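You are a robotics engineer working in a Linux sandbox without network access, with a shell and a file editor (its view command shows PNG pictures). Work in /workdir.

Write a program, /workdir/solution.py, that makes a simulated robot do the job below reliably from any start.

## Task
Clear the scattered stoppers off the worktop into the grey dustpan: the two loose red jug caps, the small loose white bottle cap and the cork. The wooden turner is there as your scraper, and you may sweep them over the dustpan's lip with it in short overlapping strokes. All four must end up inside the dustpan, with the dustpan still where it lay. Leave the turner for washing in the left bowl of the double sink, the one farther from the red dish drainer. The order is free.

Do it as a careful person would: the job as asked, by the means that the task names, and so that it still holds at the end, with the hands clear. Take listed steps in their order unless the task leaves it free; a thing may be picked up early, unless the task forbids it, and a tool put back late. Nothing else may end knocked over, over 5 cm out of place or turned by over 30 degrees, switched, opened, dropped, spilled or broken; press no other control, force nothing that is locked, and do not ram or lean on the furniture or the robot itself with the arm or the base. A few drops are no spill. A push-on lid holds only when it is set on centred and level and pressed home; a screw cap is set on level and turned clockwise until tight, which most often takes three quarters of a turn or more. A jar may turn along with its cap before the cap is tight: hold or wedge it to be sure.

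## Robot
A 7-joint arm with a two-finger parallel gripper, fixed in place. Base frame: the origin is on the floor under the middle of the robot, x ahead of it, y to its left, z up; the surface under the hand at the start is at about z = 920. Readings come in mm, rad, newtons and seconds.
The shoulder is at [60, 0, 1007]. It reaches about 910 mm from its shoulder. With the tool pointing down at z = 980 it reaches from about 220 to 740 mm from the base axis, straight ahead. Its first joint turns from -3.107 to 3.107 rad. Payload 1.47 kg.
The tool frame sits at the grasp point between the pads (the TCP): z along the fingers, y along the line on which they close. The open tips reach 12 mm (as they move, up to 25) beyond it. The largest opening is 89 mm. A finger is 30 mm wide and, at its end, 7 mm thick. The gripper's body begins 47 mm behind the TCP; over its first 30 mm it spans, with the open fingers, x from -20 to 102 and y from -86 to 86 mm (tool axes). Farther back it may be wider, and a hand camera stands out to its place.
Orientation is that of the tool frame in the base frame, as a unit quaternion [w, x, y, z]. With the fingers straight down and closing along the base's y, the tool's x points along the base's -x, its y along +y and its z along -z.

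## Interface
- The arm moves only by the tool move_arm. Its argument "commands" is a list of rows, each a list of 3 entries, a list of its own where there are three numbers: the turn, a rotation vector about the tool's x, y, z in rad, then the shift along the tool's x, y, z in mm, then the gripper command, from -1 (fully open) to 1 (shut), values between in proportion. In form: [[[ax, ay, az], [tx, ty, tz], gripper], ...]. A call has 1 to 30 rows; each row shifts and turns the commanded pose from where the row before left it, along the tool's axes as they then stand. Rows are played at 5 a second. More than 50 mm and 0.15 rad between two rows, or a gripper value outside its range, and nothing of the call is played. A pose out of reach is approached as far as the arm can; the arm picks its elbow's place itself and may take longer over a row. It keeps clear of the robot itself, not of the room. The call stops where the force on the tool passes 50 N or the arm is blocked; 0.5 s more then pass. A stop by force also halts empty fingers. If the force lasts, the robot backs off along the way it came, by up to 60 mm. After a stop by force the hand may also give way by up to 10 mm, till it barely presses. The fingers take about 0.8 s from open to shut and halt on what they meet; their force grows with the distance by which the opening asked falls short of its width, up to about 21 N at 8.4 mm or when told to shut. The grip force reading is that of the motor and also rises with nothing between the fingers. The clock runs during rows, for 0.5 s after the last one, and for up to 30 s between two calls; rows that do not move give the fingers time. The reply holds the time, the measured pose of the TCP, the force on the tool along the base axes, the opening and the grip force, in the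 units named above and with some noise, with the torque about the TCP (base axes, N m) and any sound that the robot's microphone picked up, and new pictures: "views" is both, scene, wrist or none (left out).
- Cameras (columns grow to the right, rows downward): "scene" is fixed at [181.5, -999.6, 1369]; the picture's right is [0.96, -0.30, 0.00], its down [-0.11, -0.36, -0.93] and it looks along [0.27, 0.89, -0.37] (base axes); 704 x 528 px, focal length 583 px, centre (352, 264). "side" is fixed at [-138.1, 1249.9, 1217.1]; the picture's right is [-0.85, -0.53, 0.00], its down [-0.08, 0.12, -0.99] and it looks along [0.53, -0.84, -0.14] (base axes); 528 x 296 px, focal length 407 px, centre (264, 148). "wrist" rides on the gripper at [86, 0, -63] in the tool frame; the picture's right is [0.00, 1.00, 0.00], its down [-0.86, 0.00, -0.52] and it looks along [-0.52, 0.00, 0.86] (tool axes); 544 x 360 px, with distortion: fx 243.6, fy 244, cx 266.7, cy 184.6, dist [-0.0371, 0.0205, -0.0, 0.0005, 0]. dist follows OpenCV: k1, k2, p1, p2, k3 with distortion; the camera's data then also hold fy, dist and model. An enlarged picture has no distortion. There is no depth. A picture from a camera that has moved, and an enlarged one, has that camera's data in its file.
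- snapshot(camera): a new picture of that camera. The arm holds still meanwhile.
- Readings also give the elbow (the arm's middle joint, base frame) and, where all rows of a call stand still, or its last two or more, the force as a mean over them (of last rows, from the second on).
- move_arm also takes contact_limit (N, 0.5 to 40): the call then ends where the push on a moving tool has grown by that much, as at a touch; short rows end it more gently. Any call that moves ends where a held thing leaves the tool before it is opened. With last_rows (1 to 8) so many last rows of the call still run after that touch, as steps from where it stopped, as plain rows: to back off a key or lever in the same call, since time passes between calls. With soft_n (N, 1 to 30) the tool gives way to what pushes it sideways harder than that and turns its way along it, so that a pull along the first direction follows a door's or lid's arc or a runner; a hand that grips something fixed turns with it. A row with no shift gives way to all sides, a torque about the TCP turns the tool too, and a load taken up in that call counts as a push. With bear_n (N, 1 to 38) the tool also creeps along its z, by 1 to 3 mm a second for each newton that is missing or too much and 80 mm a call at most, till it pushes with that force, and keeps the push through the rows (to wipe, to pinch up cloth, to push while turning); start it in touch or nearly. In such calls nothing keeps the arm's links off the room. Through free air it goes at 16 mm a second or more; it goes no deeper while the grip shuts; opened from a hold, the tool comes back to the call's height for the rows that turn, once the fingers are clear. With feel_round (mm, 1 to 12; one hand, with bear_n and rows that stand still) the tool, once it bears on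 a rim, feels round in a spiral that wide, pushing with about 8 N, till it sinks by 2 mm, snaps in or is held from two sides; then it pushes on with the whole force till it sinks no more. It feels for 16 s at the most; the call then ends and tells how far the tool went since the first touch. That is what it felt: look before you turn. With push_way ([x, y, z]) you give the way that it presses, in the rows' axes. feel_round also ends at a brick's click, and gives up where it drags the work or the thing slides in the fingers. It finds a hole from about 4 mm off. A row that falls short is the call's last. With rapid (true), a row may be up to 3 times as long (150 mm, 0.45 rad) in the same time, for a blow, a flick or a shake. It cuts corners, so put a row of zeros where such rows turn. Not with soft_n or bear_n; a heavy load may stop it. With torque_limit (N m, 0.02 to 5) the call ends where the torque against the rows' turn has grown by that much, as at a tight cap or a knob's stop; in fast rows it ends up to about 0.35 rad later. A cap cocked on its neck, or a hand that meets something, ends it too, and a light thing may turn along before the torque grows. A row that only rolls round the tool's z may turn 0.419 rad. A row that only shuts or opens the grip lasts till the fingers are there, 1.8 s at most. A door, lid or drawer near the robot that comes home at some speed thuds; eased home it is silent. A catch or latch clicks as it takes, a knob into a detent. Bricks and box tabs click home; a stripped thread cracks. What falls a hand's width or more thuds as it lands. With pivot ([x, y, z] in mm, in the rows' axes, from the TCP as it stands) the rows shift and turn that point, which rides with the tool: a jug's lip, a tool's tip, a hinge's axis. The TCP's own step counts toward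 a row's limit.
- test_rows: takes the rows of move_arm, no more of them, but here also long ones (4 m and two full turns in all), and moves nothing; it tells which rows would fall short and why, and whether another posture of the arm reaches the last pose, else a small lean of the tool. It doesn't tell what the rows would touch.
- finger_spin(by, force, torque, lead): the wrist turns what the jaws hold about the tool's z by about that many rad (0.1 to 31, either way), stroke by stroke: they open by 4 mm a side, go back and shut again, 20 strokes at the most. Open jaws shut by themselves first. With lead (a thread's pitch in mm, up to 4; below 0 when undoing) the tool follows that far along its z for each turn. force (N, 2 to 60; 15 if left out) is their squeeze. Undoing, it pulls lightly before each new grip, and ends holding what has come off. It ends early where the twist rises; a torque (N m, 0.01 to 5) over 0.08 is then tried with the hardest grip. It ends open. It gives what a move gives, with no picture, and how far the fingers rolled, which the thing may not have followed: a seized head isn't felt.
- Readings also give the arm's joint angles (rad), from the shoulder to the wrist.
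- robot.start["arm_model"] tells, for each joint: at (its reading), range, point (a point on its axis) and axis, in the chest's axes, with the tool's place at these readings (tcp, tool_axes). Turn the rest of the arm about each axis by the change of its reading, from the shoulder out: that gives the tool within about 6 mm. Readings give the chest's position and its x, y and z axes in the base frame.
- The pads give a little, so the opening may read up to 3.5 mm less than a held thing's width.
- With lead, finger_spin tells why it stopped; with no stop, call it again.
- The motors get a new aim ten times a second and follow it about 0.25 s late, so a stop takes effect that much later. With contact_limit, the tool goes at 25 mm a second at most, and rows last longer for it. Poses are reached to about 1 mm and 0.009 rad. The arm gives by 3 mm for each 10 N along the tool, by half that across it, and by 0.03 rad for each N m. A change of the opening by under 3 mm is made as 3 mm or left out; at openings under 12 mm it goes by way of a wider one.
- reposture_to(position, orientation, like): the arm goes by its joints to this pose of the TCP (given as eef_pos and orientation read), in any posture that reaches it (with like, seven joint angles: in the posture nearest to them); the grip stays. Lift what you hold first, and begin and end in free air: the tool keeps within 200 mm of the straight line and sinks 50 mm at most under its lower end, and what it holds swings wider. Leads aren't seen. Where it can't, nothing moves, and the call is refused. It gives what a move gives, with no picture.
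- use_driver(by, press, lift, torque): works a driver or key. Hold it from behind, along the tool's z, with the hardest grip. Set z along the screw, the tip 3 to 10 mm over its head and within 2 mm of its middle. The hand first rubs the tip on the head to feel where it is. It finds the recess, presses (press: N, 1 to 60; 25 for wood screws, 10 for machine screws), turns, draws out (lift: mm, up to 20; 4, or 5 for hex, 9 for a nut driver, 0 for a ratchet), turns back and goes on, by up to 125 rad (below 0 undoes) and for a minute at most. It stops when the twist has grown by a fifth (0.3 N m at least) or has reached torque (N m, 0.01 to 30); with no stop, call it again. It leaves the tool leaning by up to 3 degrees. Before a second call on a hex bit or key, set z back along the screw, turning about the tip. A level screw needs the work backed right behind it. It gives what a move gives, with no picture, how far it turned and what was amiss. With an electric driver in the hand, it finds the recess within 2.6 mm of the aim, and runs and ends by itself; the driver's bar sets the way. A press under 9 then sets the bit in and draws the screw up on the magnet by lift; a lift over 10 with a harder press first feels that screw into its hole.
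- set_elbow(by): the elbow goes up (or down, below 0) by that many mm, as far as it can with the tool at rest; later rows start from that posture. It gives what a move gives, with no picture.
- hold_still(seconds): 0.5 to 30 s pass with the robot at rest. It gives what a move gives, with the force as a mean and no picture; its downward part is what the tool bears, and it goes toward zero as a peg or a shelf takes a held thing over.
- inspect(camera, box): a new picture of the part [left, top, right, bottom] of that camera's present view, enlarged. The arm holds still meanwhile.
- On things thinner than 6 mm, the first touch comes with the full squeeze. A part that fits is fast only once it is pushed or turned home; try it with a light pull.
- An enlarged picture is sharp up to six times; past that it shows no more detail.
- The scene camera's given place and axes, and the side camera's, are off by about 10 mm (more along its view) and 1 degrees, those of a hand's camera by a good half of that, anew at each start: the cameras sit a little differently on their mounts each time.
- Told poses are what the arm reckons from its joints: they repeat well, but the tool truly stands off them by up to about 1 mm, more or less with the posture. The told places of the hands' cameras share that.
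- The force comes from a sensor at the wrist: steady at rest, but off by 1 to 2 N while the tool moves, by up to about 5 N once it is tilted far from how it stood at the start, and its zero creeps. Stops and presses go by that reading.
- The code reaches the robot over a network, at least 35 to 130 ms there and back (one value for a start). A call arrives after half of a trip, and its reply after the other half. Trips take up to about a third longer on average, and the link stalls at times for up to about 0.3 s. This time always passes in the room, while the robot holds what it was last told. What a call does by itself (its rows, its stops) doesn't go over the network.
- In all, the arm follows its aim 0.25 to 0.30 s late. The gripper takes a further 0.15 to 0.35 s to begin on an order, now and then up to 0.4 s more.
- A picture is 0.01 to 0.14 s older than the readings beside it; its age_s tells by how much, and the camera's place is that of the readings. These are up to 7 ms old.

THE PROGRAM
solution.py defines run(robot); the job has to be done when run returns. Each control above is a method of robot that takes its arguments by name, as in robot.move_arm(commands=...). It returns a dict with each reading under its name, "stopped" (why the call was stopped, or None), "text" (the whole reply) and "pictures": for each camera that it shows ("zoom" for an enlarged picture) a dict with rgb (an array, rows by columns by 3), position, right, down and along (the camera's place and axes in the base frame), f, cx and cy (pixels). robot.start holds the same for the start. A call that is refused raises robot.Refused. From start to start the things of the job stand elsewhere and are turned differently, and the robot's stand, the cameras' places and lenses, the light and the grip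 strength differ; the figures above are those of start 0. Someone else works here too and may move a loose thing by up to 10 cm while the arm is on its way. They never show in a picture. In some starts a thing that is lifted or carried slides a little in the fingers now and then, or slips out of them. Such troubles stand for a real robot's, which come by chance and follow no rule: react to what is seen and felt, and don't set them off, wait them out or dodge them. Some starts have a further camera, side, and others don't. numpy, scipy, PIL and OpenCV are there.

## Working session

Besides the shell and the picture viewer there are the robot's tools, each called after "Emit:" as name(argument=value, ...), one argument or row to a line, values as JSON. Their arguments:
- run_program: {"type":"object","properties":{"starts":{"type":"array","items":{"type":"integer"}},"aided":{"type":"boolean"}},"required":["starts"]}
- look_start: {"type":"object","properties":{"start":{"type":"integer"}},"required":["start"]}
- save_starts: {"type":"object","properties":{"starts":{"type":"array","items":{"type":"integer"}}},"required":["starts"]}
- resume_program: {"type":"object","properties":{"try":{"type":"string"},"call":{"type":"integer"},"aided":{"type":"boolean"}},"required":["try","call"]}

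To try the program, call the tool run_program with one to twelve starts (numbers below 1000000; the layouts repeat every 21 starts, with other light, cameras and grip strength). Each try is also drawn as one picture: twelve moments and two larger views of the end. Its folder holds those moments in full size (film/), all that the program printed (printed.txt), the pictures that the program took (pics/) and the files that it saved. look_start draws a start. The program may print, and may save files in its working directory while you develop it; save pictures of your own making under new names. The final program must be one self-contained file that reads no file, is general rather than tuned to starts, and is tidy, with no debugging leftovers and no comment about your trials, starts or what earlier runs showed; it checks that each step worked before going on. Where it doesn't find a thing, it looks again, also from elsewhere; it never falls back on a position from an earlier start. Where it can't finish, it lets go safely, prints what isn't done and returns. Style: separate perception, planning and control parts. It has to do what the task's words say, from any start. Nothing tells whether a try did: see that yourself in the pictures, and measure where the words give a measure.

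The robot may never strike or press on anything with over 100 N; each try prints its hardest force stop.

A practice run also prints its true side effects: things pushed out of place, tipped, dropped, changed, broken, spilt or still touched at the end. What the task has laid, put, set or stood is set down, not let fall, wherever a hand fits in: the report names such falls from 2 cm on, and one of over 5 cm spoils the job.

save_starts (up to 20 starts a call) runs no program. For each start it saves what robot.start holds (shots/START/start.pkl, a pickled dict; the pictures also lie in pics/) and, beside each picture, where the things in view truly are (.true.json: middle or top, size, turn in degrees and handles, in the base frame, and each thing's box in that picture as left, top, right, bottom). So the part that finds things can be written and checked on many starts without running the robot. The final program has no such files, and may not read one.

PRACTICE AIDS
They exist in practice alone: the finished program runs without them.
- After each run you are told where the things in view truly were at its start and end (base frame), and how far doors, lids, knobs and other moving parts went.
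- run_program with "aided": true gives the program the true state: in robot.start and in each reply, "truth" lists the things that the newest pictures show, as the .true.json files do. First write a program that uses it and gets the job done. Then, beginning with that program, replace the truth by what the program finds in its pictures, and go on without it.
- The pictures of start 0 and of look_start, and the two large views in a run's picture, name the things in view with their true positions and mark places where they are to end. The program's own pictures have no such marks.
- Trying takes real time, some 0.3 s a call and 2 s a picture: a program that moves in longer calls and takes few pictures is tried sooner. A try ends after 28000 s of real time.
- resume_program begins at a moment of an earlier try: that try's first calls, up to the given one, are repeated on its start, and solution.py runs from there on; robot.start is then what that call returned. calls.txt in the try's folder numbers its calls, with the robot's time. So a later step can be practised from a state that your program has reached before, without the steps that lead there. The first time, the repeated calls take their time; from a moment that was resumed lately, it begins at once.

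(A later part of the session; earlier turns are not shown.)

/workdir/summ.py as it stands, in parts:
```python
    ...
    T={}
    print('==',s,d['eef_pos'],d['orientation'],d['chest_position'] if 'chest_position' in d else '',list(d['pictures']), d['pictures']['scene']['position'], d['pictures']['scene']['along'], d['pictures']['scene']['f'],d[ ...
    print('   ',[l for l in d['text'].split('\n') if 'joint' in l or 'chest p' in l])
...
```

View /workdir/v/s1.png

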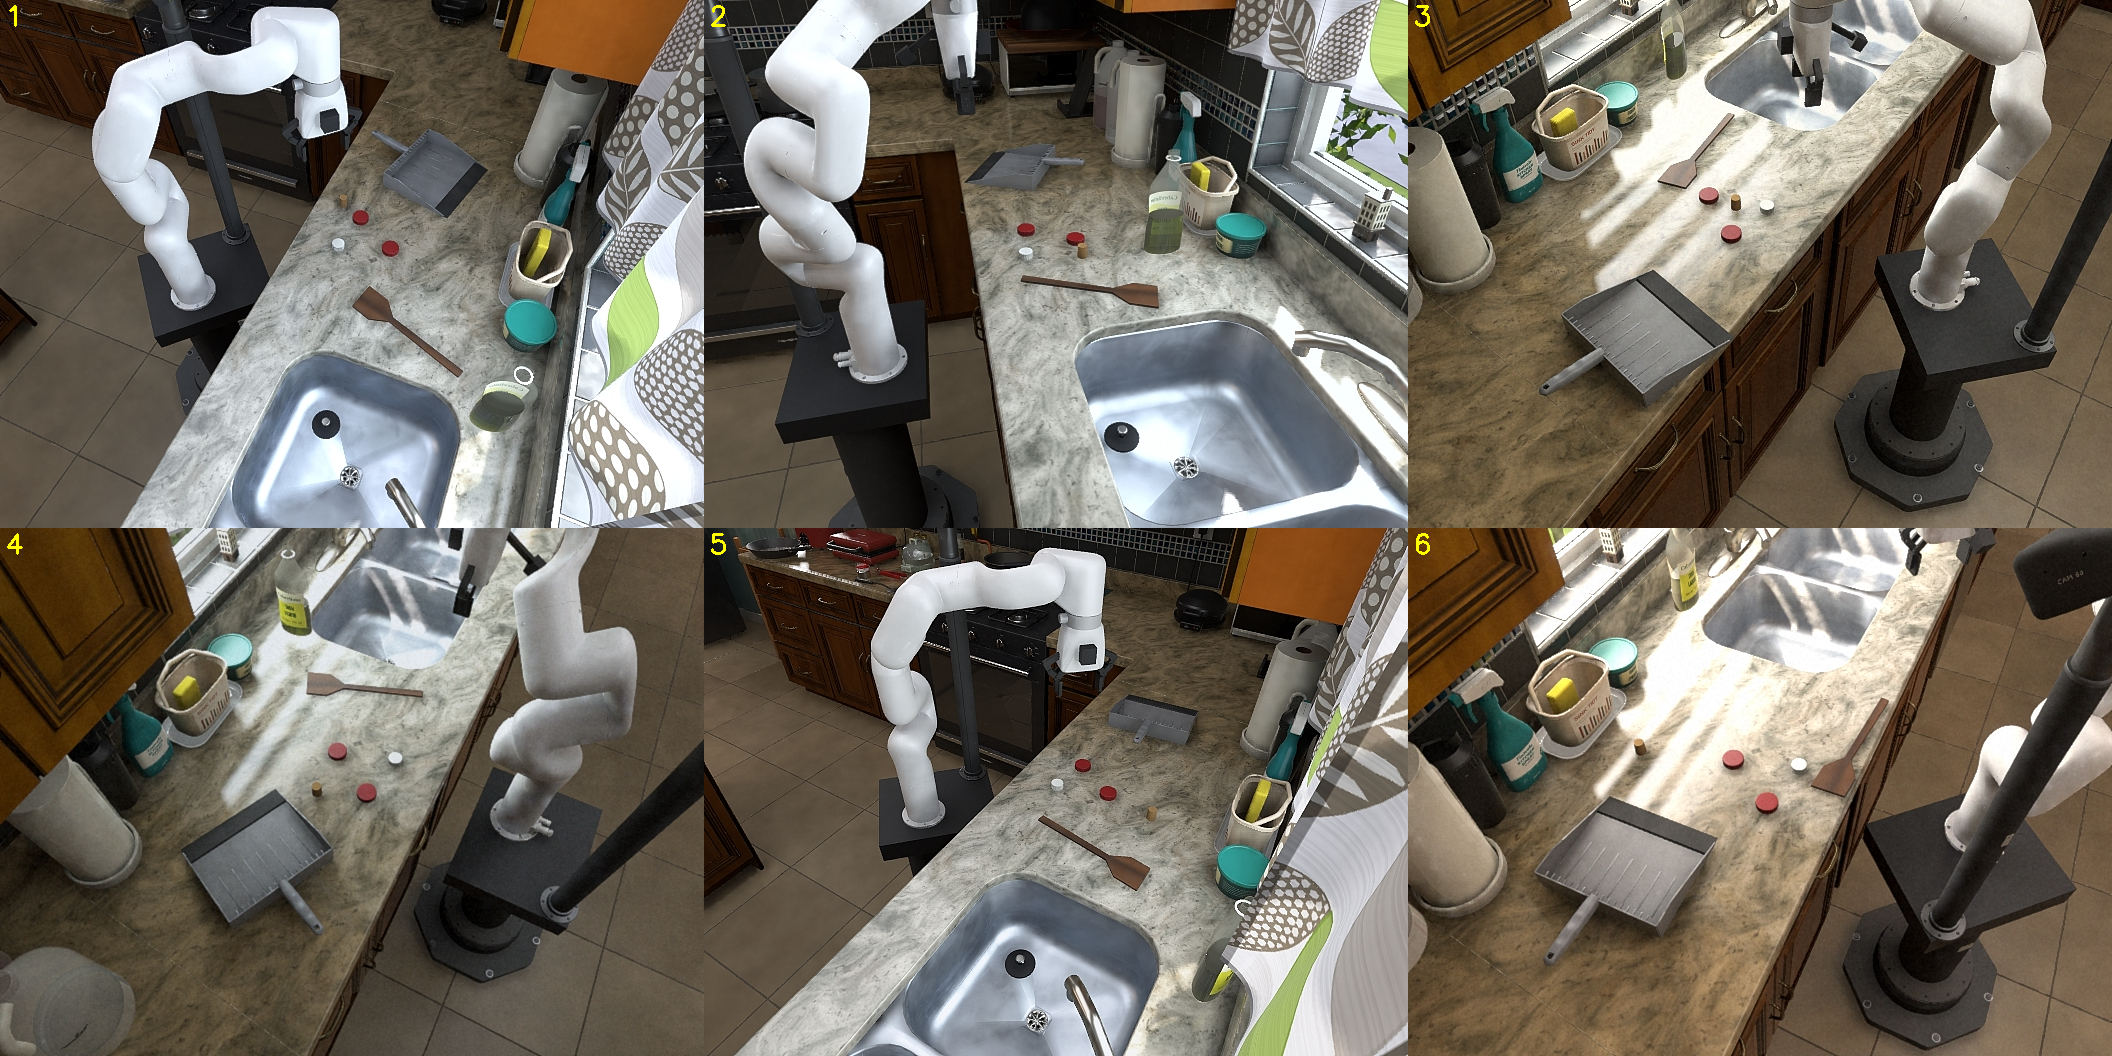

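View /workdir/v/s2.png

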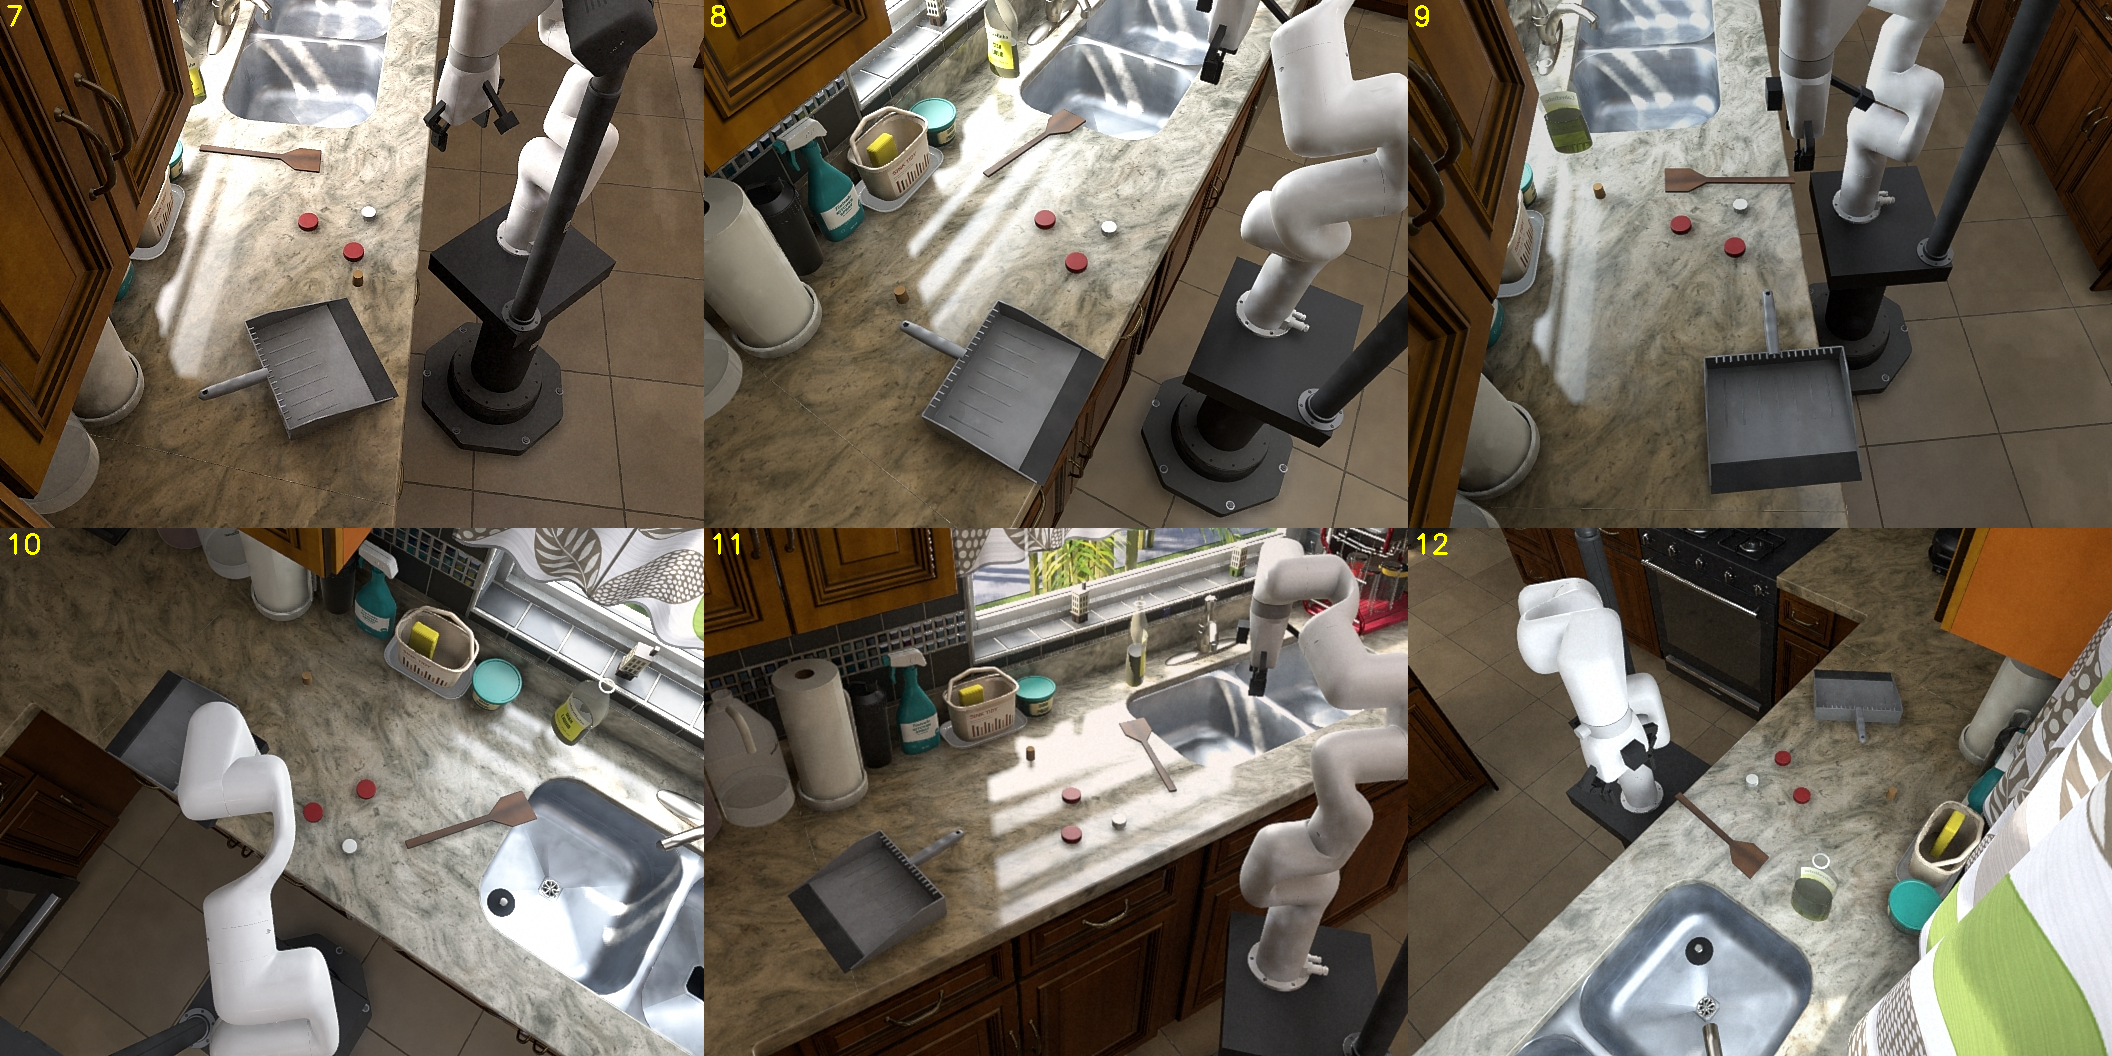

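View /workdir/v/w1.png

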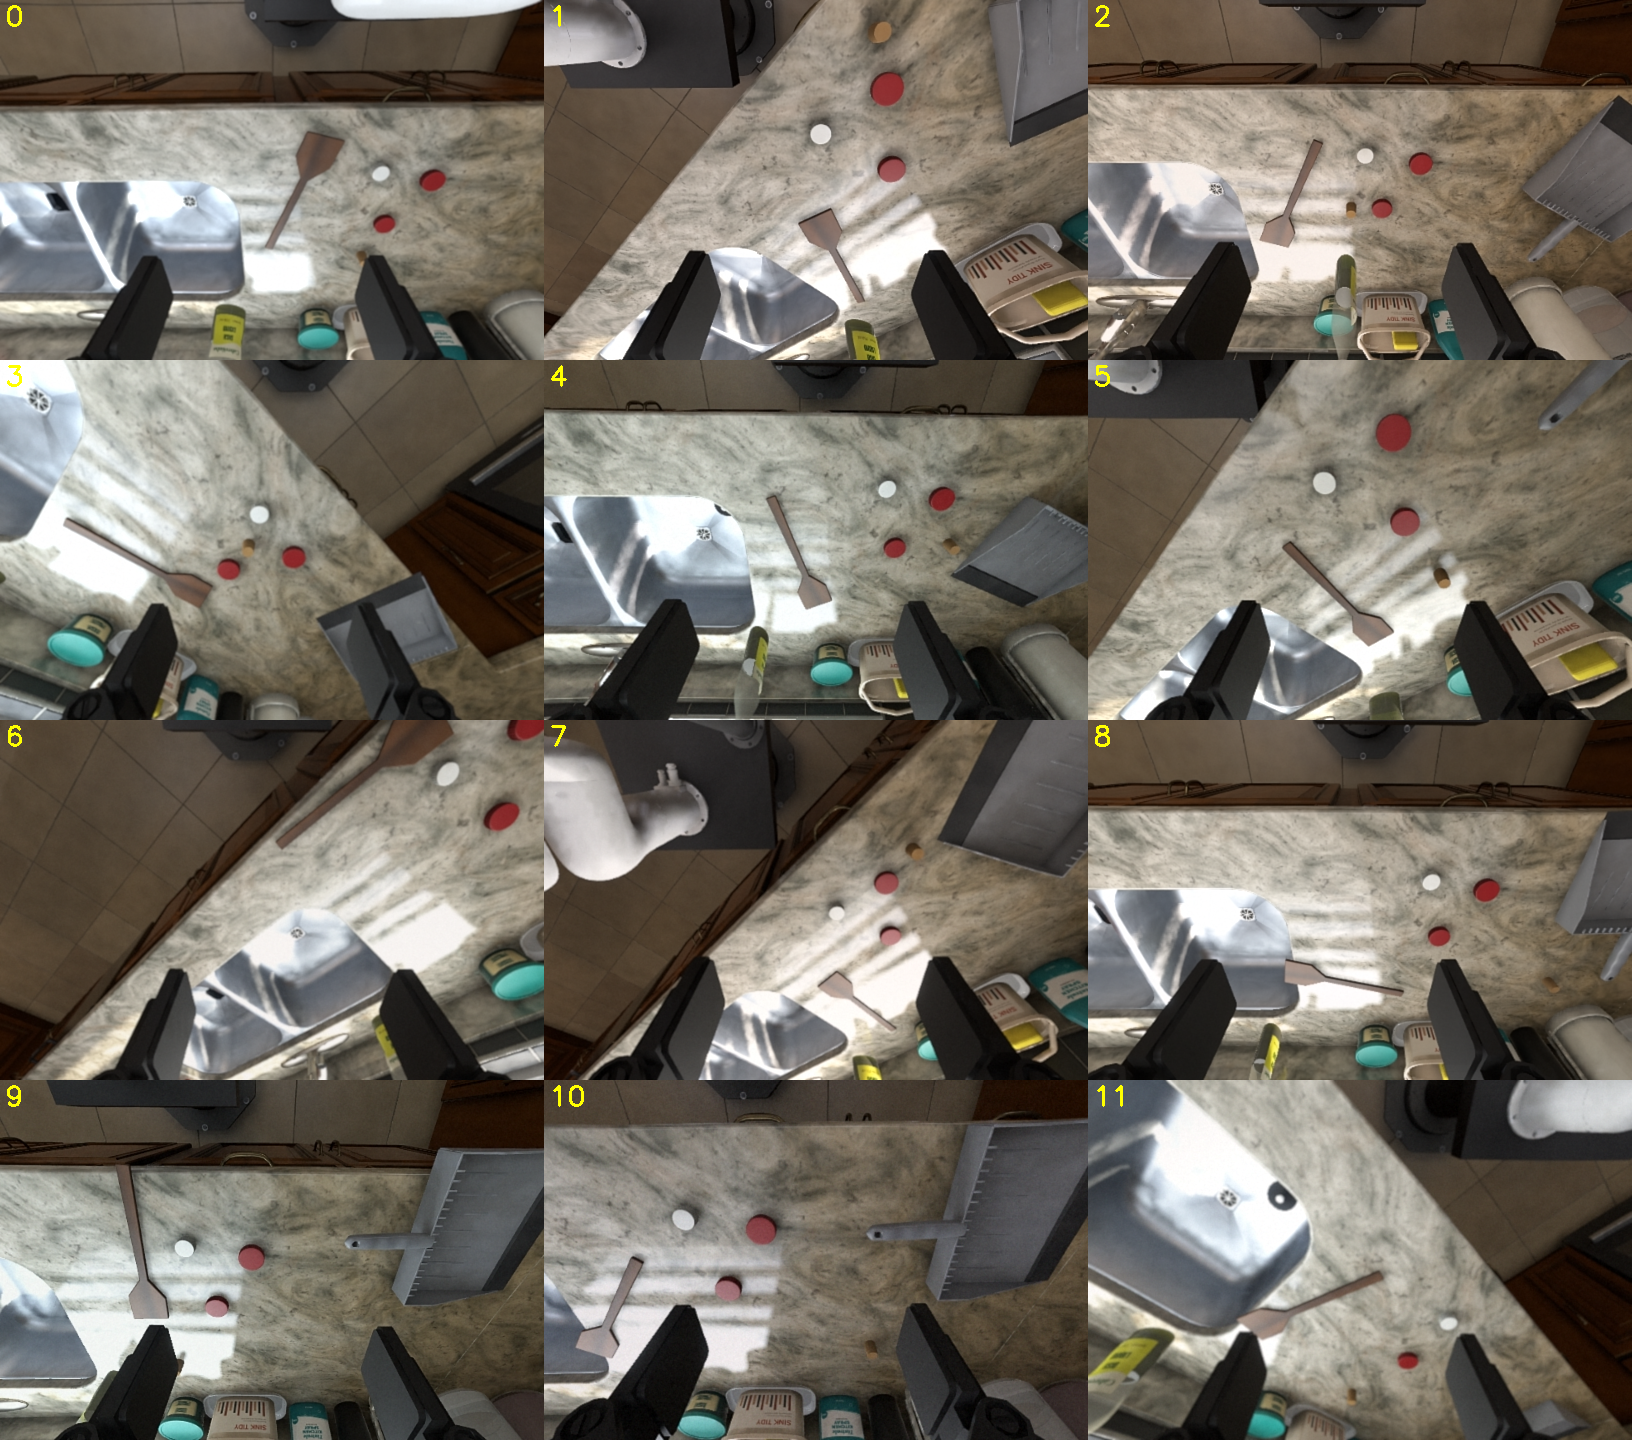

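```bash
cd /workdir; python3 -c "
import importlib
for m in ['torch','sklearn','skimage','matplotlib','numba','mujoco']:
    try: importlib.import_module(m); print(m,'yes')
    except Exception as e: print(m,'no')
"; which gcc
cat > solution.py <<'E'
import numpy as np, pickle, time
from scipy.spatial.transform import Rotation as Rot

def rot(heading, lean):
    c,s=np.cos(heading),np.sin(heading)
    out=np.array([c,s,0.]); up=np.array([0,0,1.])
    z=np.sin(lean)*out-np.cos(lean)*up
    x=np.cos(lean)*out+np.sin(lean)*up
    return np.column_stack([x,np.cross(z,x),z])
def quat(R):
    q=Rot.from_matrix(R).as_quat(); return [float(q[3]),*map(float,q[:3])]
def mat(q): return Rot.from_quat([*q[1:],q[0]]).as_matrix()
def rows(p0,R0,p1,R1,g,step=40,turn=.12):
    rv=Rot.from_matrix(R0.T@R1).as_rotvec()
    n=max(1,int(np.ceil(max(np.linalg.norm(p1-p0)/step,np.linalg.norm(rv)/turn))))
    out=[]
    for i in range(n):
        R=R0@Rot.from_rotvec(rv*i/n).as_matrix()
        out.append([(rv/n).tolist(),(R.T@(p1-p0)/n).tolist(),g])
    return out
def run(robot):
    log=[robot.start]
    r=robot.start
    def pose(h,rad,z,lean):
        h=np.radians(h)
        return np.array([60+rad*np.cos(h),rad*np.sin(h),z]),rot(h,np.radians(lean))
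    def go(p,R,g=-1,views='wrist',**k):
        nonlocal r
        t=time.time()
        r=robot.move_arm(commands=rows(np.array(r['eef_pos']),mat(r['orientation']),p,R,g),views=views,**k)
        log.append(r)
        print('target',p.round(1),'err',(np.array(r['eef_pos'])-p).round(1),Rot.from_matrix(R.T@mat(r['orientation'])).as_rotvec().round(4),time.time()-t)
        print(r['text'])
    p0=np.array(r['eef_pos']); h0=np.degrees(np.arctan2(p0[1],p0[0]-60))
    p,R=pose(h0,380,1280,45)
    r=robot.reposture_to(position=p.tolist(),orientation=quat(R),like=[float(np.radians(h0)),-0.5,0,1.3,0,1.1,0])
    print(r['text']); print(r.keys())
    for h in [-60,-30,0,30,60,90]:
        go(*pose(h,380,1280,45))
    go(*pose(45,450,1200,30),views='both')
    z=robot.inspect(camera='wrist',box=[0,0,544,360]); log.append(z); print(z['text'],{k:(v if k!='rgb' else v.shape) for k,v in z['pictures']['zoom'].items()})
    z=robot.inspect(camera='wrist',box=[200,100,336,190]); log.append(z); print(z['text'],{k:(v if k!='rgb' else v.shape) for k,v in z['pictures']['zoom'].items()})
    go(*pose(0,420,1050,0),views='both')
    z=robot.inspect(camera='scene',box=[250,50,480,280]); log.append(z)
    z=robot.inspect(camera='side',box=[250,50,400,200]); log.append(z)
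    z=robot.inspect(camera='scene',box=[215,150,345,230]); log.append(z)
    z=robot.inspect(camera='side',box=[95,190,260,275]); log.append(z)
    for g in (0,1):
        go(*pose(0,420,1050,0),g=g)
    p,R=pose(45,850,960,40)
    t=robot.test_rows(commands=rows(np.array(r['eef_pos']),mat(r['orientation']),p,R,-1,200,1)); print(t)
    p,R=pose(45,850,960,10)
    t=robot.test_rows(commands=rows(np.array(r['eef_pos']),mat(r['orientation']),p,R,-1,200,1)); print(t)
    pickle.dump(log,open('log.pkl','wb'))
E
```

```text
torch no
sklearn no
skimage no
matplotlib no
numba no
mujoco yeswhich: no gcc in (/usr/local/sbin:/usr/local/bin:/usr/sbin:/usr/bin:/sbin:/bin)
```

Emit:
run_program(
  starts=[0],
  aided=true,
)

```text
start 0: the program crashed; ended at 0 s after 1 calls; force stops 0; side effects: none; picture: runs/003_start0/film.png
truly, at the start (base frame, mm): lid middle [440.0, 200.0, 927.0], turned -90.0 degrees; dustpan middle [450.0, 680.0, 952.0], turned -76.0 degrees; lid middle [550.0, 130.0, 927.0], turned -90.0 degrees; lid middle [420.0, 90.0, 928.0], turned -90.0 degrees; bottle cork middle [650.0, 100.0, 935.0], turned -175.0 degrees; wooden turner middle [486.0, -73.0, 923.0], turned 69.0 degrees; left sink bowl top [643.0, -379.0, 705.0], turned -90.0 degrees
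truly, at the end (base frame, mm): lid middle [440.0, 200.0, 927.0], turned -90.0 degrees; dustpan middle [450.0, 680.0, 952.0], turned -76.0 degrees; lid middle [550.0, 130.0, 927.0], turned -90.0 degrees; lid middle [420.0, 90.0, 928.0], turned -90.0 degrees; bottle cork middle [650.0, 100.0, 935.0], turned -175.0 degrees; wooden turner middle [486.0, -73.0, 923.0], turned 69.0 degrees; left sink bowl top [643.0, -379.0, 705.0], turned -90.0 degrees
Traceback (most recent call last):
  File "solution.py", line 36, in run
    r=robot.reposture_to(position=p.tolist(),orientation=quat(R),like=[float(np.radians(h0)),-0.5,0,1.3,0,1.1,0])
Refused: it found no way there; nothing moved
```

```bash
cd /workdir; ls runs/003_start0; python3 - <<'E'
s=open('solution.py').read()
a=s.index("    p,R=pose(h0,380,1280,45)"); b=s.index("    for h in [-60")
s=s[:a]+'''    print(r.keys())
    j7=float(r['text'].split('joint angles: [')[1].split(']')[0].split(',')[-1])
    g0=np.pi*(-1 if j7>0 else 1)
    p,R=pose(h0,380,1280,0)
    go(p,rot((g0+np.radians(h0))/2,0),views='none')
    go(p,R,views='none')
    go(*pose(h0,380,1280,45),views='none')
'''+s[b:]
open('solution.py','w').write(s)
E
```

```text
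film
film.png
pics
printed.txt
solution.py
```

Emit:
run_program(
  starts=[0],
  aided=true,
)

```text
start 0: the program ran to its end; ended at 30 s after 21 calls; force stops 0; side effects: none; picture: runs/004_start0/film.png
truly, at the start (base frame, mm): lid middle [440.0, 200.0, 927.0], turned -90.0 degrees; dustpan middle [450.0, 680.0, 952.0], turned -76.0 degrees; lid middle [550.0, 130.0, 927.0], turned -90.0 degrees; lid middle [420.0, 90.0, 928.0], turned -90.0 degrees; bottle cork middle [650.0, 100.0, 935.0], turned -175.0 degrees; wooden turner middle [486.0, -73.0, 923.0], turned 69.0 degrees; left sink bowl top [643.0, -379.0, 705.0], turned -90.0 degrees
truly, at the end (base frame, mm): lid middle [440.0, 200.0, 927.0], turned -90.0 degrees; dustpan middle [450.0, 680.0, 952.0], turned -76.0 degrees; lid middle [550.0, 130.0, 927.0], turned -90.0 degrees; lid middle [420.0, 90.0, 928.0], turned -90.0 degrees; bottle cork middle [650.0, 100.0, 935.0], turned -175.0 degrees; wooden turner middle [486.0, -73.0, 923.0], turned 69.0 degrees; left sink bowl top [643.0, -379.0, 705.0], turned -90.0 degrees; cutlery cupboard right drawer middle [519.0, 186.0, 765.0], slid to 0.0 (shut 0.0, open 420.0); lid middle [915.0, 12.0, 982.0], turned -90.0 degrees; dish paste tub middle [915.0, 12.0, 952.0], turned -90.0 degrees
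truly, parts that move: cutlery cupboard right drawer slides from 0 (shut) to 420 (open) mm: 0 at the start, 0 to 0 on the way, 0 at the end
0]}, {'name': 'wooden turner', 'centre': [486.0, -73.0, 923.0], 'size': [68.0, 297.0, 7.0], 'yaw': 69.0, 'tilt': 0, 'foot_top_z': [920.0, 927.0]}, {'name': 'left sink bowl', 'top': [643.0, -379.0, 705.0], 'size': [305.0, 323.0], 'yaw': -90.0}, {'name': 'cutlery cupboard right drawer', 'centre': [519.0, 186.0, 765.0], 'handles': [[295.0, 186.0, 784.0]], 'moves': 'slides', 'axis': [-1.0, 0.0, 0.0], 'now': 0.0, 'shut_open': [0.0, 420.0]}, {'name': 'lid', 'centre': [915.0, 12.0, 982.0], 'size': [114.0, 114.0, 10.0], 'yaw': -90.0, 'tilt': 0, 'foot_top_z': [977.0, 987.0]}, {'name': 'dish paste tub', 'centre': [915.0, 12.0, 952.0], 'size': [106.0, 106.0, 63.0], 'yaw': -90.0, 'tilt': 0, 'foot_top_z': [920.0, 983.0]}], 'pictures': {}}
{'stopped': None, 'text': 'would fall short: row 4 (row 4: the arm is stretched; short by 149.0 mm and 0.192 rad; no clear posture reaches the last pose from here)', 'would fall short': 'row 4 (row 4: the arm is stretched; short by 149.0 mm and 0.192 rad; no clear posture reaches the last pose from here)', 'truth': [{'name': 'lid', 'centre': [440.0, 200.0, 927.0], 'size': [45.0, 44.0, 14.0], 'yaw': -90.0, 'tilt': 0, 'foot_top_z': [920.0, 934.0]}, {'name': 'dustpan', 'centre': [450.0, 680.0, 952.0], 'size': [343.0, 245.0, 64.0], 'yaw': -76.0, 'tilt': 0, 'foot_top_z': [920.0, 984.0], 'handles': [[420.0, 795.0, 969.0]]}, {'name': 'lid', 'centre': [550.0, 130.0, 927.0], 'size': [45.0, 44.0, 14.0], 'yaw': -90.0, 'tilt': 0, 'foot_top_z': [920.0, 934.0]}, {'name': 'lid', 'centre': [420.0, 90.0, 928.0], 'size': [32.0, 32.0, 16.0], 'yaw': -90.0, 'tilt': 0, 'foot_top_z': [920.0, 936.0]}, {'name': 'bottle cork', 'centre':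 [650.0, 100.0, 935.0], 'size': [24.0, 24.0, 30.0], 'yaw': -175.0, 'tilt': 0, 'foot_top_z': [920.0, 950.0]}, {'name': 'wooden turner', 'centre': [486.0, -73.0, 923.0], 'size': [68.0, 297.0, 7.0], 'yaw': 69.0, 'tilt': 0, 'foot_top_z': [920.0, 927.0]}, {'name': 'left sink bowl', 'top': [643.0, -379.0, 705.0], 'size': [305.0, 323.0], 'yaw': -90.0}, {'name': 'cutlery cupboard right drawer', 'centre': [519.0, 186.0, 765.0], 'handles': [[295.0, 186.0, 784.0]], 'moves': 'slides', 'axis': [-1.0, 0.0, 0.0], 'now': 0.0, 'shut_open': [0.0, 420.0]}, {'name': 'lid', 'centre': [915.0, 12.0, 982.0], 'size': [114.0, 114.0, 10.0], 'yaw': -90.0, 'tilt': 0, 'foot_top_z': [977.0, 987.0]}, {'name': 'dish paste tub', 'centre': [915.0, 12.0, 952.0], 'size': [106.0, 106.0, 63.0], 'yaw': -90.0, 'tilt': 0, 'foot_top_z': [920.0, 983.0]}], 'pictures': {}}
```

```bash
cd /workdir/runs/004_start0; ls . pics; cut -c1-260 printed.txt | grep -v -E "^(chest|ft_torque|force|t:|orient|eef_pos)" | head -120
```

```text
.:
calls.txt
film
film.png
log.pkl
pics
printed.txt
solution.py

pics:
000_scene.json
000_scene.png
000_side.json
000_side.png
000_wrist.json
000_wrist.png
005_wrist.json
005_wrist.png
006_wrist.json
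006_wrist.png
008_wrist.json
008_wrist.png
009_wrist.json
009_wrist.png
010_wrist.json
010_wrist.png
012_wrist.json
012_wrist.png
013_scene.json
013_scene.png
013_wrist.json
013_wrist.png
014_zoom.json
014_zoom.png
015_zoom.json
015_zoom.png
016_scene.json
016_scene.png
016_wrist.json
016_wrist.png
017_zoom.json
017_zoom.png
018_zoom.json
018_zoom.png
019_zoom.json
019_zoom.png
020_zoom.json
020_zoom.png
021_wrist.json
021_wrist.png
022_wrist.json
022_wrist.png
dict_keys(['stopped', 'text', 't', 'eef_pos', 'orientation', 'force', 'ft_torque', 'gripper_width', 'grasp_force', 'joint angles', 'elbow', 'chest position', 'chest axes', 'truth', 'pictures', 'arm_model'])
target [ 394.3 -180.6 1280. ] err [-0.5  0.   0.5] [-0.0032 -0.0025  0.0005] 4.678807020187378
gripper_width: 88.8
grasp_force: 0.0
joint angles: [-1.344, -0.086, 0.761, 1.157, 0.068, 2.051, 1.265]
elbow: [97.9, -5.1, 1302.0]
joints allow a turn about the tool's z of: [1.745, -4.363]
target [ 394.3 -180.6 1280. ] err [-0.2 -0.1  0.1] [ 0.001   0.0039 -0.0025] 4.43838906288147
gripper_width: 88.8
grasp_force: 0.0
joint angles: [-1.204, -0.089, 0.632, 1.171, 0.061, 2.037, -0.054]
elbow: [94.9, -3.9, 1303.0]
joints allow a turn about the tool's z of: [3.142, -2.967]
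target [ 394.3 -180.6 1280. ] err [-0.2  0.   0. ] [-0.0024  0.0002 -0.0001] 4.7993669509887695
gripper_width: 88.8
grasp_force: 0.0
joint angles: [-1.401, -0.915, 0.396, 2.086, 0.724, 1.23, -0.543]
elbow: [46.1, 203.0, 1224.0]
joints allow a turn about the tool's z of: [3.84, 0.0]
target [ 250.  -329.1 1280. ] err [-1.  -0.6  0.5] [ 0.0035  0.0042 -0.0002] 3.603302240371704
gripper_width: 88.8
grasp_force: 0.1
joint angles: [-1.716, -0.848, 0.314, 2.107, 0.55, 1.121, -0.419]
elbow: [103.0, 183.0, 1238.2]
joints allow a turn about the tool's z of: [3.84, -0.873]
target [ 389.1 -190.  1280. ] err [ 1.7  0.6 -0.6] [-0.0029 -0.0073  0.0024] 3.543212413787842
gripper_width: 88.8
grasp_force: 0.1
joint angles: [-1.422, -0.904, 0.4, 2.079, 0.714, 1.229, -0.529]
elbow: [50.0, 201.0, 1226.1]
joints allow a turn about the tool's z of: [3.84, 0.0]
target [ 440.    0. 1280.] err [-0.5  0.1 -0.3] [-0.0029  0.0031 -0.0034] 3.9216878414154053
gripper_width: 88.8
grasp_force: 0.1
joint angles: [-1.398, -1.103, 0.456, 2.046, 1.073, 1.559, -0.766]
elbow: [41.9, 241.2, 1181.0]
joints allow a turn about the tool's z of: [3.84, 0.0]
target [ 389.1  190.  1280. ] err [-0.4 -0.4  0.7] [-0.003  -0.0001  0.0014] 3.358407735824585
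gripper_width: 88.8
grasp_force: 0.0
joint angles: [-1.349, -1.288, 0.377, 2.005, 1.372, 1.979, -0.885]
elbow: [20.0, 266.1, 1135.1]
joints allow a turn about the tool's z of: [3.84, -0.349]
target [ 250.   329.1 1280. ] err [ 1.3 -0.7  0.8] [ 0.0058  0.0021 -0.0008] 4.083927392959595
gripper_width: 88.8
grasp_force: 0.0
joint angles: [-1.279, -1.421, 0.218, 2.004, 1.681, 2.405, -0.909]
elbow: [-10.1, 273.0, 1102.0]
joints allow a turn about the tool's z of: [0.175, -2.094]
target [  60.  380. 1280.] err [-0.6 -0.5 -0.7] [-0.0065  0.     -0.0027] 4.095453977584839
gripper_width: 88.8
grasp_force: 0.0
joint angles: [-1.241, -1.496, 0.016, 2.063, 2.218, 2.827, -0.674]
elbow: [-32.1, 272.8, 1081.0]
joints allow a turn about the tool's z of: [0.0, -0.524]
target [ 378.2  318.2 1200. ] err [-1.8  1.3 -0.3] [ 0.0041 -0.0052  0.0009] 5.715965509414673
gripper_width: 88.8
grasp_force: 0.0
joint angles: [-1.874, -1.621, 0.206, 1.909, 2.032, 2.684, -0.75]
elbow: [157.9, 278.8, 1044.0]
joints allow a turn about the tool's z of: [3.84, -2.094]
0.98 times; it has an f, cx and cy of its own {'position': array([ 407.7,  351.6, 1297. ]), 'right': array([ 0.709 , -0.7053, -0.0025]), 'down': array([-0.705 , -0.7088,  0.0259]), 'along': array([-0.0201, -0.0165, -0.9997]), 'f': 239.5, 'cx': 267.3, 'cy': 183
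3.96 times; it has an f, cx and cy of its own {'position': array([ 407.7,  351.6, 1297. ]), 'right': array([ 0.709 , -0.7052, -0.0026]), 'down': array([-0.705 , -0.7088,  0.0259]), 'along': array([-0.0202, -0.0165, -0.9997]), 'f': 965.5, 'cx': 266.9, 'cy': 336
target [ 480.    0. 1050.] err [-9.7 35.  15.4] [ 0.032  0.048 -0.084] 6.667399168014526
gripper_width: 88.8
grasp_force: 0.1
joint angles: [-2.307, -1.716, 0.534, 1.885, 1.436, 2.604, -1.096]
elbow: [278.8, 201.9, 1010.0]
joints allow a turn about the tool's z of: [3.84, -2.793]
the upper arm leant on something, up to 39 N
hardest press of base, trunk or arm so far: 34 N
stops so far: 1
stopped in row 10: the arm was blocked (upper arm on something outside); the commanded pose is now the measured one
target [ 480.    0. 1050.] err [-1.   1.7  2.3] [ 0.004  0.006 -0.006] 3.023425817489624
gripper_width: 44.4
grasp_force: 0.1
joint angles: [-2.368, -1.728, 0.572, 1.857, 1.428, 2.569, -1.077]
elbow: [292.0, 186.7, 1005.0]
joints allow a turn about the tool's z of: [4.014, -2.793]
the upper arm leant on something, up to 29 N
hardest press of base, trunk or arm so far: 34 N
stops so far: 1
target [ 480.    0. 1050.] err [-0.2  0.3  1.1] [0. 0. 0.] 3.727215051651001
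gripper_width: 0.0
grasp_force: 14.2
joint angles: [-2.37, -1.728, 0.578, 1.852, 1.426, 2.566, -1.073]
elbow: [291.8, 186.1, 1005.0]
joints allow a turn about the tool's z of: [4.014, -2.793]
the upper arm leant on something, up to 38 N
hardest press of base, trunk or arm so far: 38 N
stops so far: 1
{'stopped': None, 'text': 'every row is in reach', 'every row is in reach': '', 'truth': [{'name': 'lid', 'centre': [440.0, 200.0, 927.0], 'size': [45.0, 44.0, 14.0], 'yaw': -90.0, 'tilt': 0, 'foot_top_z': [920.0, 934.0]}, {'name': 'dustpan', 'centre': [450.0,
{'stopped': None, 'text': 'would fall short: row 4 (row 4: the arm is stretched; short by 149.0 mm and 0.192 rad; no clear posture reaches the last pose from here)', 'would fall short': 'row 4 (row 4: the arm is stretched; short by 149.0 mm and 0.192 rad; no c
```

View /workdir/runs/004_start0/film.png

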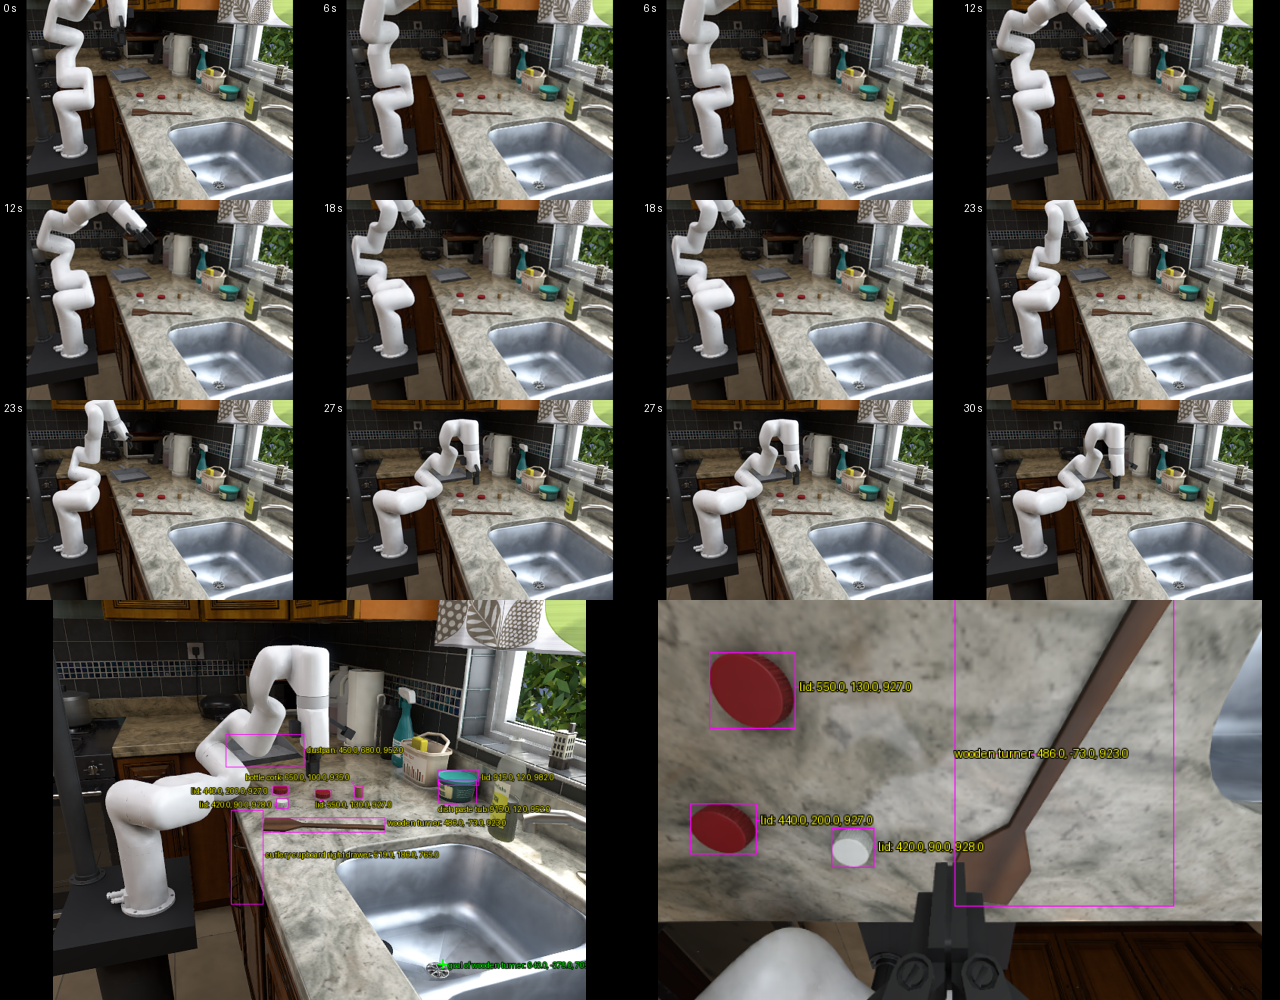

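```bash
cd /workdir; cat > kin.py <<'E'
import numpy as np, pickle, time
from scipy.spatial.transform import Rotation as Rot
UP=np.array([0,0,1.])
def rot(heading, lean, roll=0.):
    c,s=np.cos(heading),np.sin(heading)
    out=np.array([c,s,0.])
    z=np.sin(lean)*out-np.cos(lean)*UP
    x=np.cos(lean)*out+np.sin(lean)*UP
    return np.column_stack([x,np.cross(z,x),z])@Rot.from_rotvec([0,0,roll]).as_matrix()
def quat(R):
    q=Rot.from_matrix(R).as_quat(); return [float(q[3]),*map(float,q[:3])]
def mat(q): return Rot.from_quat([*q[1:],q[0]]).as_matrix()
def rows(p0,R0,p1,R1,g,step=40,turn=.12):
    rv=Rot.from_matrix(R0.T@R1).as_rotvec()
    n=max(1,int(np.ceil(max(np.linalg.norm(p1-p0)/step,np.linalg.norm(rv)/turn))))
    out=[]
    for i in range(n):
        R=R0@Rot.from_rotvec(rv*i/n).as_matrix()
        out.append([(rv/n).tolist(),(R.T@(p1-p0)/n).tolist(),g])
    return out
class Kin:
    def __init__(s,start):
        m=start['arm_model']; C=np.array(start['chest axes']).T; c=np.array(start['chest position'])
        s.at=np.array(m['at']); s.range=np.array(m['range'])
        s.pts=np.array(m['point'])@C.T+c; ax=np.array(m['axis'])@C.T; s.ax=ax/np.linalg.norm(ax,axis=1)[:,None]
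        s.tcp=C@m['tcp']+c; s.R=Rot.from_matrix(C@np.array(m['tool_axes']).T).as_matrix()
    def fk(s,q):
        R=np.eye(3); t=np.zeros(3); P=[];A=[]
        for Ri,p,a in zip(Rot.from_rotvec(s.ax*(q-s.at)[:,None]).as_matrix(),s.pts,s.ax):
            P.append(R@p+t); A.append(R@a)
            t=t+R@(p-Ri@p); R=R@Ri
        return R@s.tcp+t,R@s.R,np.array(P),np.array(A)
    def ik(s,p,R,seed=None):
        h=np.arctan2(p[1],p[0]-60)
        if seed is None:
            g=np.arctan2(R[1,1],R[0,1])+np.pi/2
            lean=np.arccos(-R[2,2])
            seed=[h,0.2,0,1.4,0,1.2-lean,(h-g+np.pi)%(2*np.pi)-np.pi]
        q=np.array(seed,float); free=[0,1,3,4,5,6]
        for i in range(60):
            p1,R1,P,A=s.fk(q)
            e=np.r_[(p-p1)/300,Rot.from_matrix(R@R1.T).as_rotvec()]
            if np.abs(e).max()<1e-3: return q
            J=np.vstack([np.cross(A,p1-P).T/300,A.T])[:,free]
            d=J.T@np.linalg.solve(J@J.T+1e-3*np.eye(6),e)
            q[free]+=d*min(1,.4/np.abs(d).max())
        return None
def pose(h,rad,z,lean,roll=0):
    h=np.radians(h)
    return np.array([60+rad*np.cos(h),rad*np.sin(h),z]),rot(h,np.radians(lean),np.radians(roll))
E
python3 - <<'E'
from kin import *
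np.set_printoptions(precision=3,suppress=True,linewidth=150)
L=pickle.load(open('runs/004_start0/log.pkl','rb'))
K=Kin(L[0])
for r in L[1:12]:
    p,R,P,A=K.fk(np.array(r['joint angles'])); print(p-r['eef_pos'],Rot.from_matrix(R.T@mat(r['orientation'])).as_rotvec())
for a in [(0,380,1280,45),(0,380,1280,30),(0,380,1280,0),(0,300,1250,0),(0,400,1200,30),(0,450,1200,45),(0,300,940,0),(0,330,940,30),(0,680,940,0),(0,770,940,20),(0,830,940,35),(0,850,940,40),(0,830,1040,35),(0,650,712,0),(0,750,712,20),(0,700,1300,45),(0,700,1250,35),(0,750,1200,35),(0,600,1200,0)]:
    q=K.ik(*pose(*a)); print(a,q, None if q is None else K.fk(q)[2][[3,5,6]][:,[0,2]].round().tolist())
from PIL import Image
ims=[r['pictures']['zoom']['rgb'] for r in L if 'zoom' in r['pictures']]
print([i.shape for i in ims])
import cv2
H=max(i.shape[0] for i in ims); W=max(i.shape[1] for i in ims)
ims=[np.pad(i,((0,H-i.shape[0]),(0,W-i.shape[1]),(0,0))) for i in ims]
cv2.imwrite('v/a.png',np.vstack([np.hstack(ims[:3]),np.hstack(ims[3:])])[:,:,::-1])
E
```

```text
[-0.404  0.044 -0.001] [0.001 0.    0.   ]
[-0.174  0.463  0.439] [-0.001 -0.001  0.001]
[-0.037  0.286 -0.411] [0.001 0.001 0.003]
[-0.104 -0.188 -0.75 ] [-0.     0.002  0.   ]
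[ 0.339 -0.182 -0.597] [-0.002  0.001  0.002]
[ 0.127  0.271 -0.755] [0.    0.001 0.002]
[-0.088  0.423  0.48 ] [-0.001 -0.     0.001]
[-0.123 -0.459 -0.053] [ 0.002 -0.    -0.001]
[ 0.271 -0.38   0.556] [-0.001 -0.002 -0.001]
[-0.123 -0.079  0.035] [0.001 0.    0.002]Traceback (most recent call last):
  File "<stdin>", line 6, in <module>
KeyError: 'joint angles'
```

View /workdir/v/a.png

```text
The path /workdir/v/a.png does not exist. Please provide a valid path.
```

```bash
cd /workdir; python3 - <<'E'
from kin import *
np.set_printoptions(precision=3,suppress=True,linewidth=150)
L=pickle.load(open('runs/004_start0/log.pkl','rb'))
K=Kin(L[0])
for a in [(0,380,1280,45),(0,380,1280,30),(0,380,1280,0),(0,300,1250,0),(0,400,1200,30),(0,450,1200,45),(0,300,940,0),(0,330,940,30),(0,680,940,0),(0,770,940,20),(0,830,940,35),(0,850,940,40),(0,830,1040,35),(0,650,712,0),(0,750,712,20),(0,700,1300,45),(0,700,1250,35),(0,750,1200,35),(0,600,1200,0)]:
    q=K.ik(*pose(*a)); print(a,q, None if q is None else K.fk(q)[2][[3,5,6]][:,[0,2]].round().tolist())
ims=[r['pictures']['zoom']['rgb'] for r in L if 'zoom' in r['pictures']]
print([i.shape for i in ims])
import cv2
H=max(i.shape[0] for i in ims); W=max(i.shape[1] for i in ims)
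ims=[np.pad(i,((0,H-i.shape[0]),(0,W-i.shape[1]),(0,0))) for i in ims]
cv2.imwrite('v/a.png',np.vstack([np.hstack(ims[:3]),np.hstack(ims[3:])])[:,:,::-1])
E
```

```text
(0, 380, 1280, 45) [-0.    -0.773  0.     2.134 -0.     0.995 -0.   ] [[-107.0, 1253.0], [212.0, 1401.0], [334.0, 1386.0]]
(0, 380, 1280, 30) [-0.    -0.571  0.     1.847 -0.     1.343 -0.   ] [[-54.0, 1282.0], [251.0, 1456.0], [365.0, 1410.0]]
(0, 380, 1280, 0) [-0.    -0.064  0.     1.166 -0.     2.04  -0.   ] [[93.0, 1303.0], [364.0, 1527.0], [440.0, 1430.0]]
(0, 300, 1250, 0) [-0.    -0.398  0.     1.587 -0.     1.952 -0.   ] [[-5.0, 1297.0], [284.0, 1497.0], [360.0, 1400.0]]
(0, 400, 1200, 30) [-0.    -0.615  0.     2.122 -0.     1.111 -0.   ] [[-66.0, 1277.0], [271.0, 1376.0], [385.0, 1330.0]]
(0, 450, 1200, 45) [-0.    -0.617  0.     2.283 -0.     0.69  -0.   ] [[-67.0, 1276.0], [282.0, 1321.0], [404.0, 1306.0]]
(0, 300, 940, 0) [-0.    -0.57   0.     2.638 -0.     1.073 -0.   ] [[-54.0, 1282.0], [284.0, 1187.0], [360.0, 1090.0]]
(0, 330, 940, 30) [-0.    -0.864  0.     3.01  -0.     0.472  0.   ] [[-129.0, 1237.0], [201.0, 1116.0], [315.0, 1070.0]]
(0, 680, 940, 0) [-0.     0.843  0.     0.882 -0.     1.417 -0.   ] [[314.0, 1163.0], [664.0, 1187.0], [740.0, 1090.0]]
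(0, 770, 940, 20) [-0.     0.906  0.     0.889 -0.     0.997 -0.   ] [[323.0, 1146.0], [674.0, 1146.0], [779.0, 1081.0]]
(0, 830, 940, 35) [-0.     1.007  0.     0.846 -0.     0.678  0.   ] [[336.0, 1119.0], [686.0, 1099.0], [804.0, 1063.0]]
(0, 850, 940, 40) [-0.     1.074  0.     0.778 -0.     0.592  0.   ] [[342.0, 1101.0], [693.0, 1080.0], [814.0, 1055.0]]
(0, 830, 1040, 35) None None
(0, 650, 712, 0) [-0.     0.953  0.     1.362 -0.     0.826  0.   ] [[329.0, 1134.0], [634.0, 959.0], [710.0, 862.0]]
(0, 750, 712, 20) [-0.     1.12   0.     1.177 -0.     0.496  0.   ] [[346.0, 1087.0], [654.0, 918.0], [759.0, 853.0]]
(0, 700, 1300, 45) [-0.     0.392  0.     0.92  -0.     1.044 -0.   ] [[220.0, 1258.0], [532.0, 1421.0], [654.0, 1406.0]]
(0, 700, 1250, 35) [-0.     0.517  0.     0.762 -0.     1.251 -0.   ] [[250.0, 1236.0], [556.0, 1409.0], [674.0, 1373.0]]
(0, 750, 1200, 35) None None
(0, 600, 1200, 0) None None
[(358, 544, 3), (358, 544, 3), (528, 704, 3), (296, 528, 3), (528, 704, 3), (296, 528, 3)]
```

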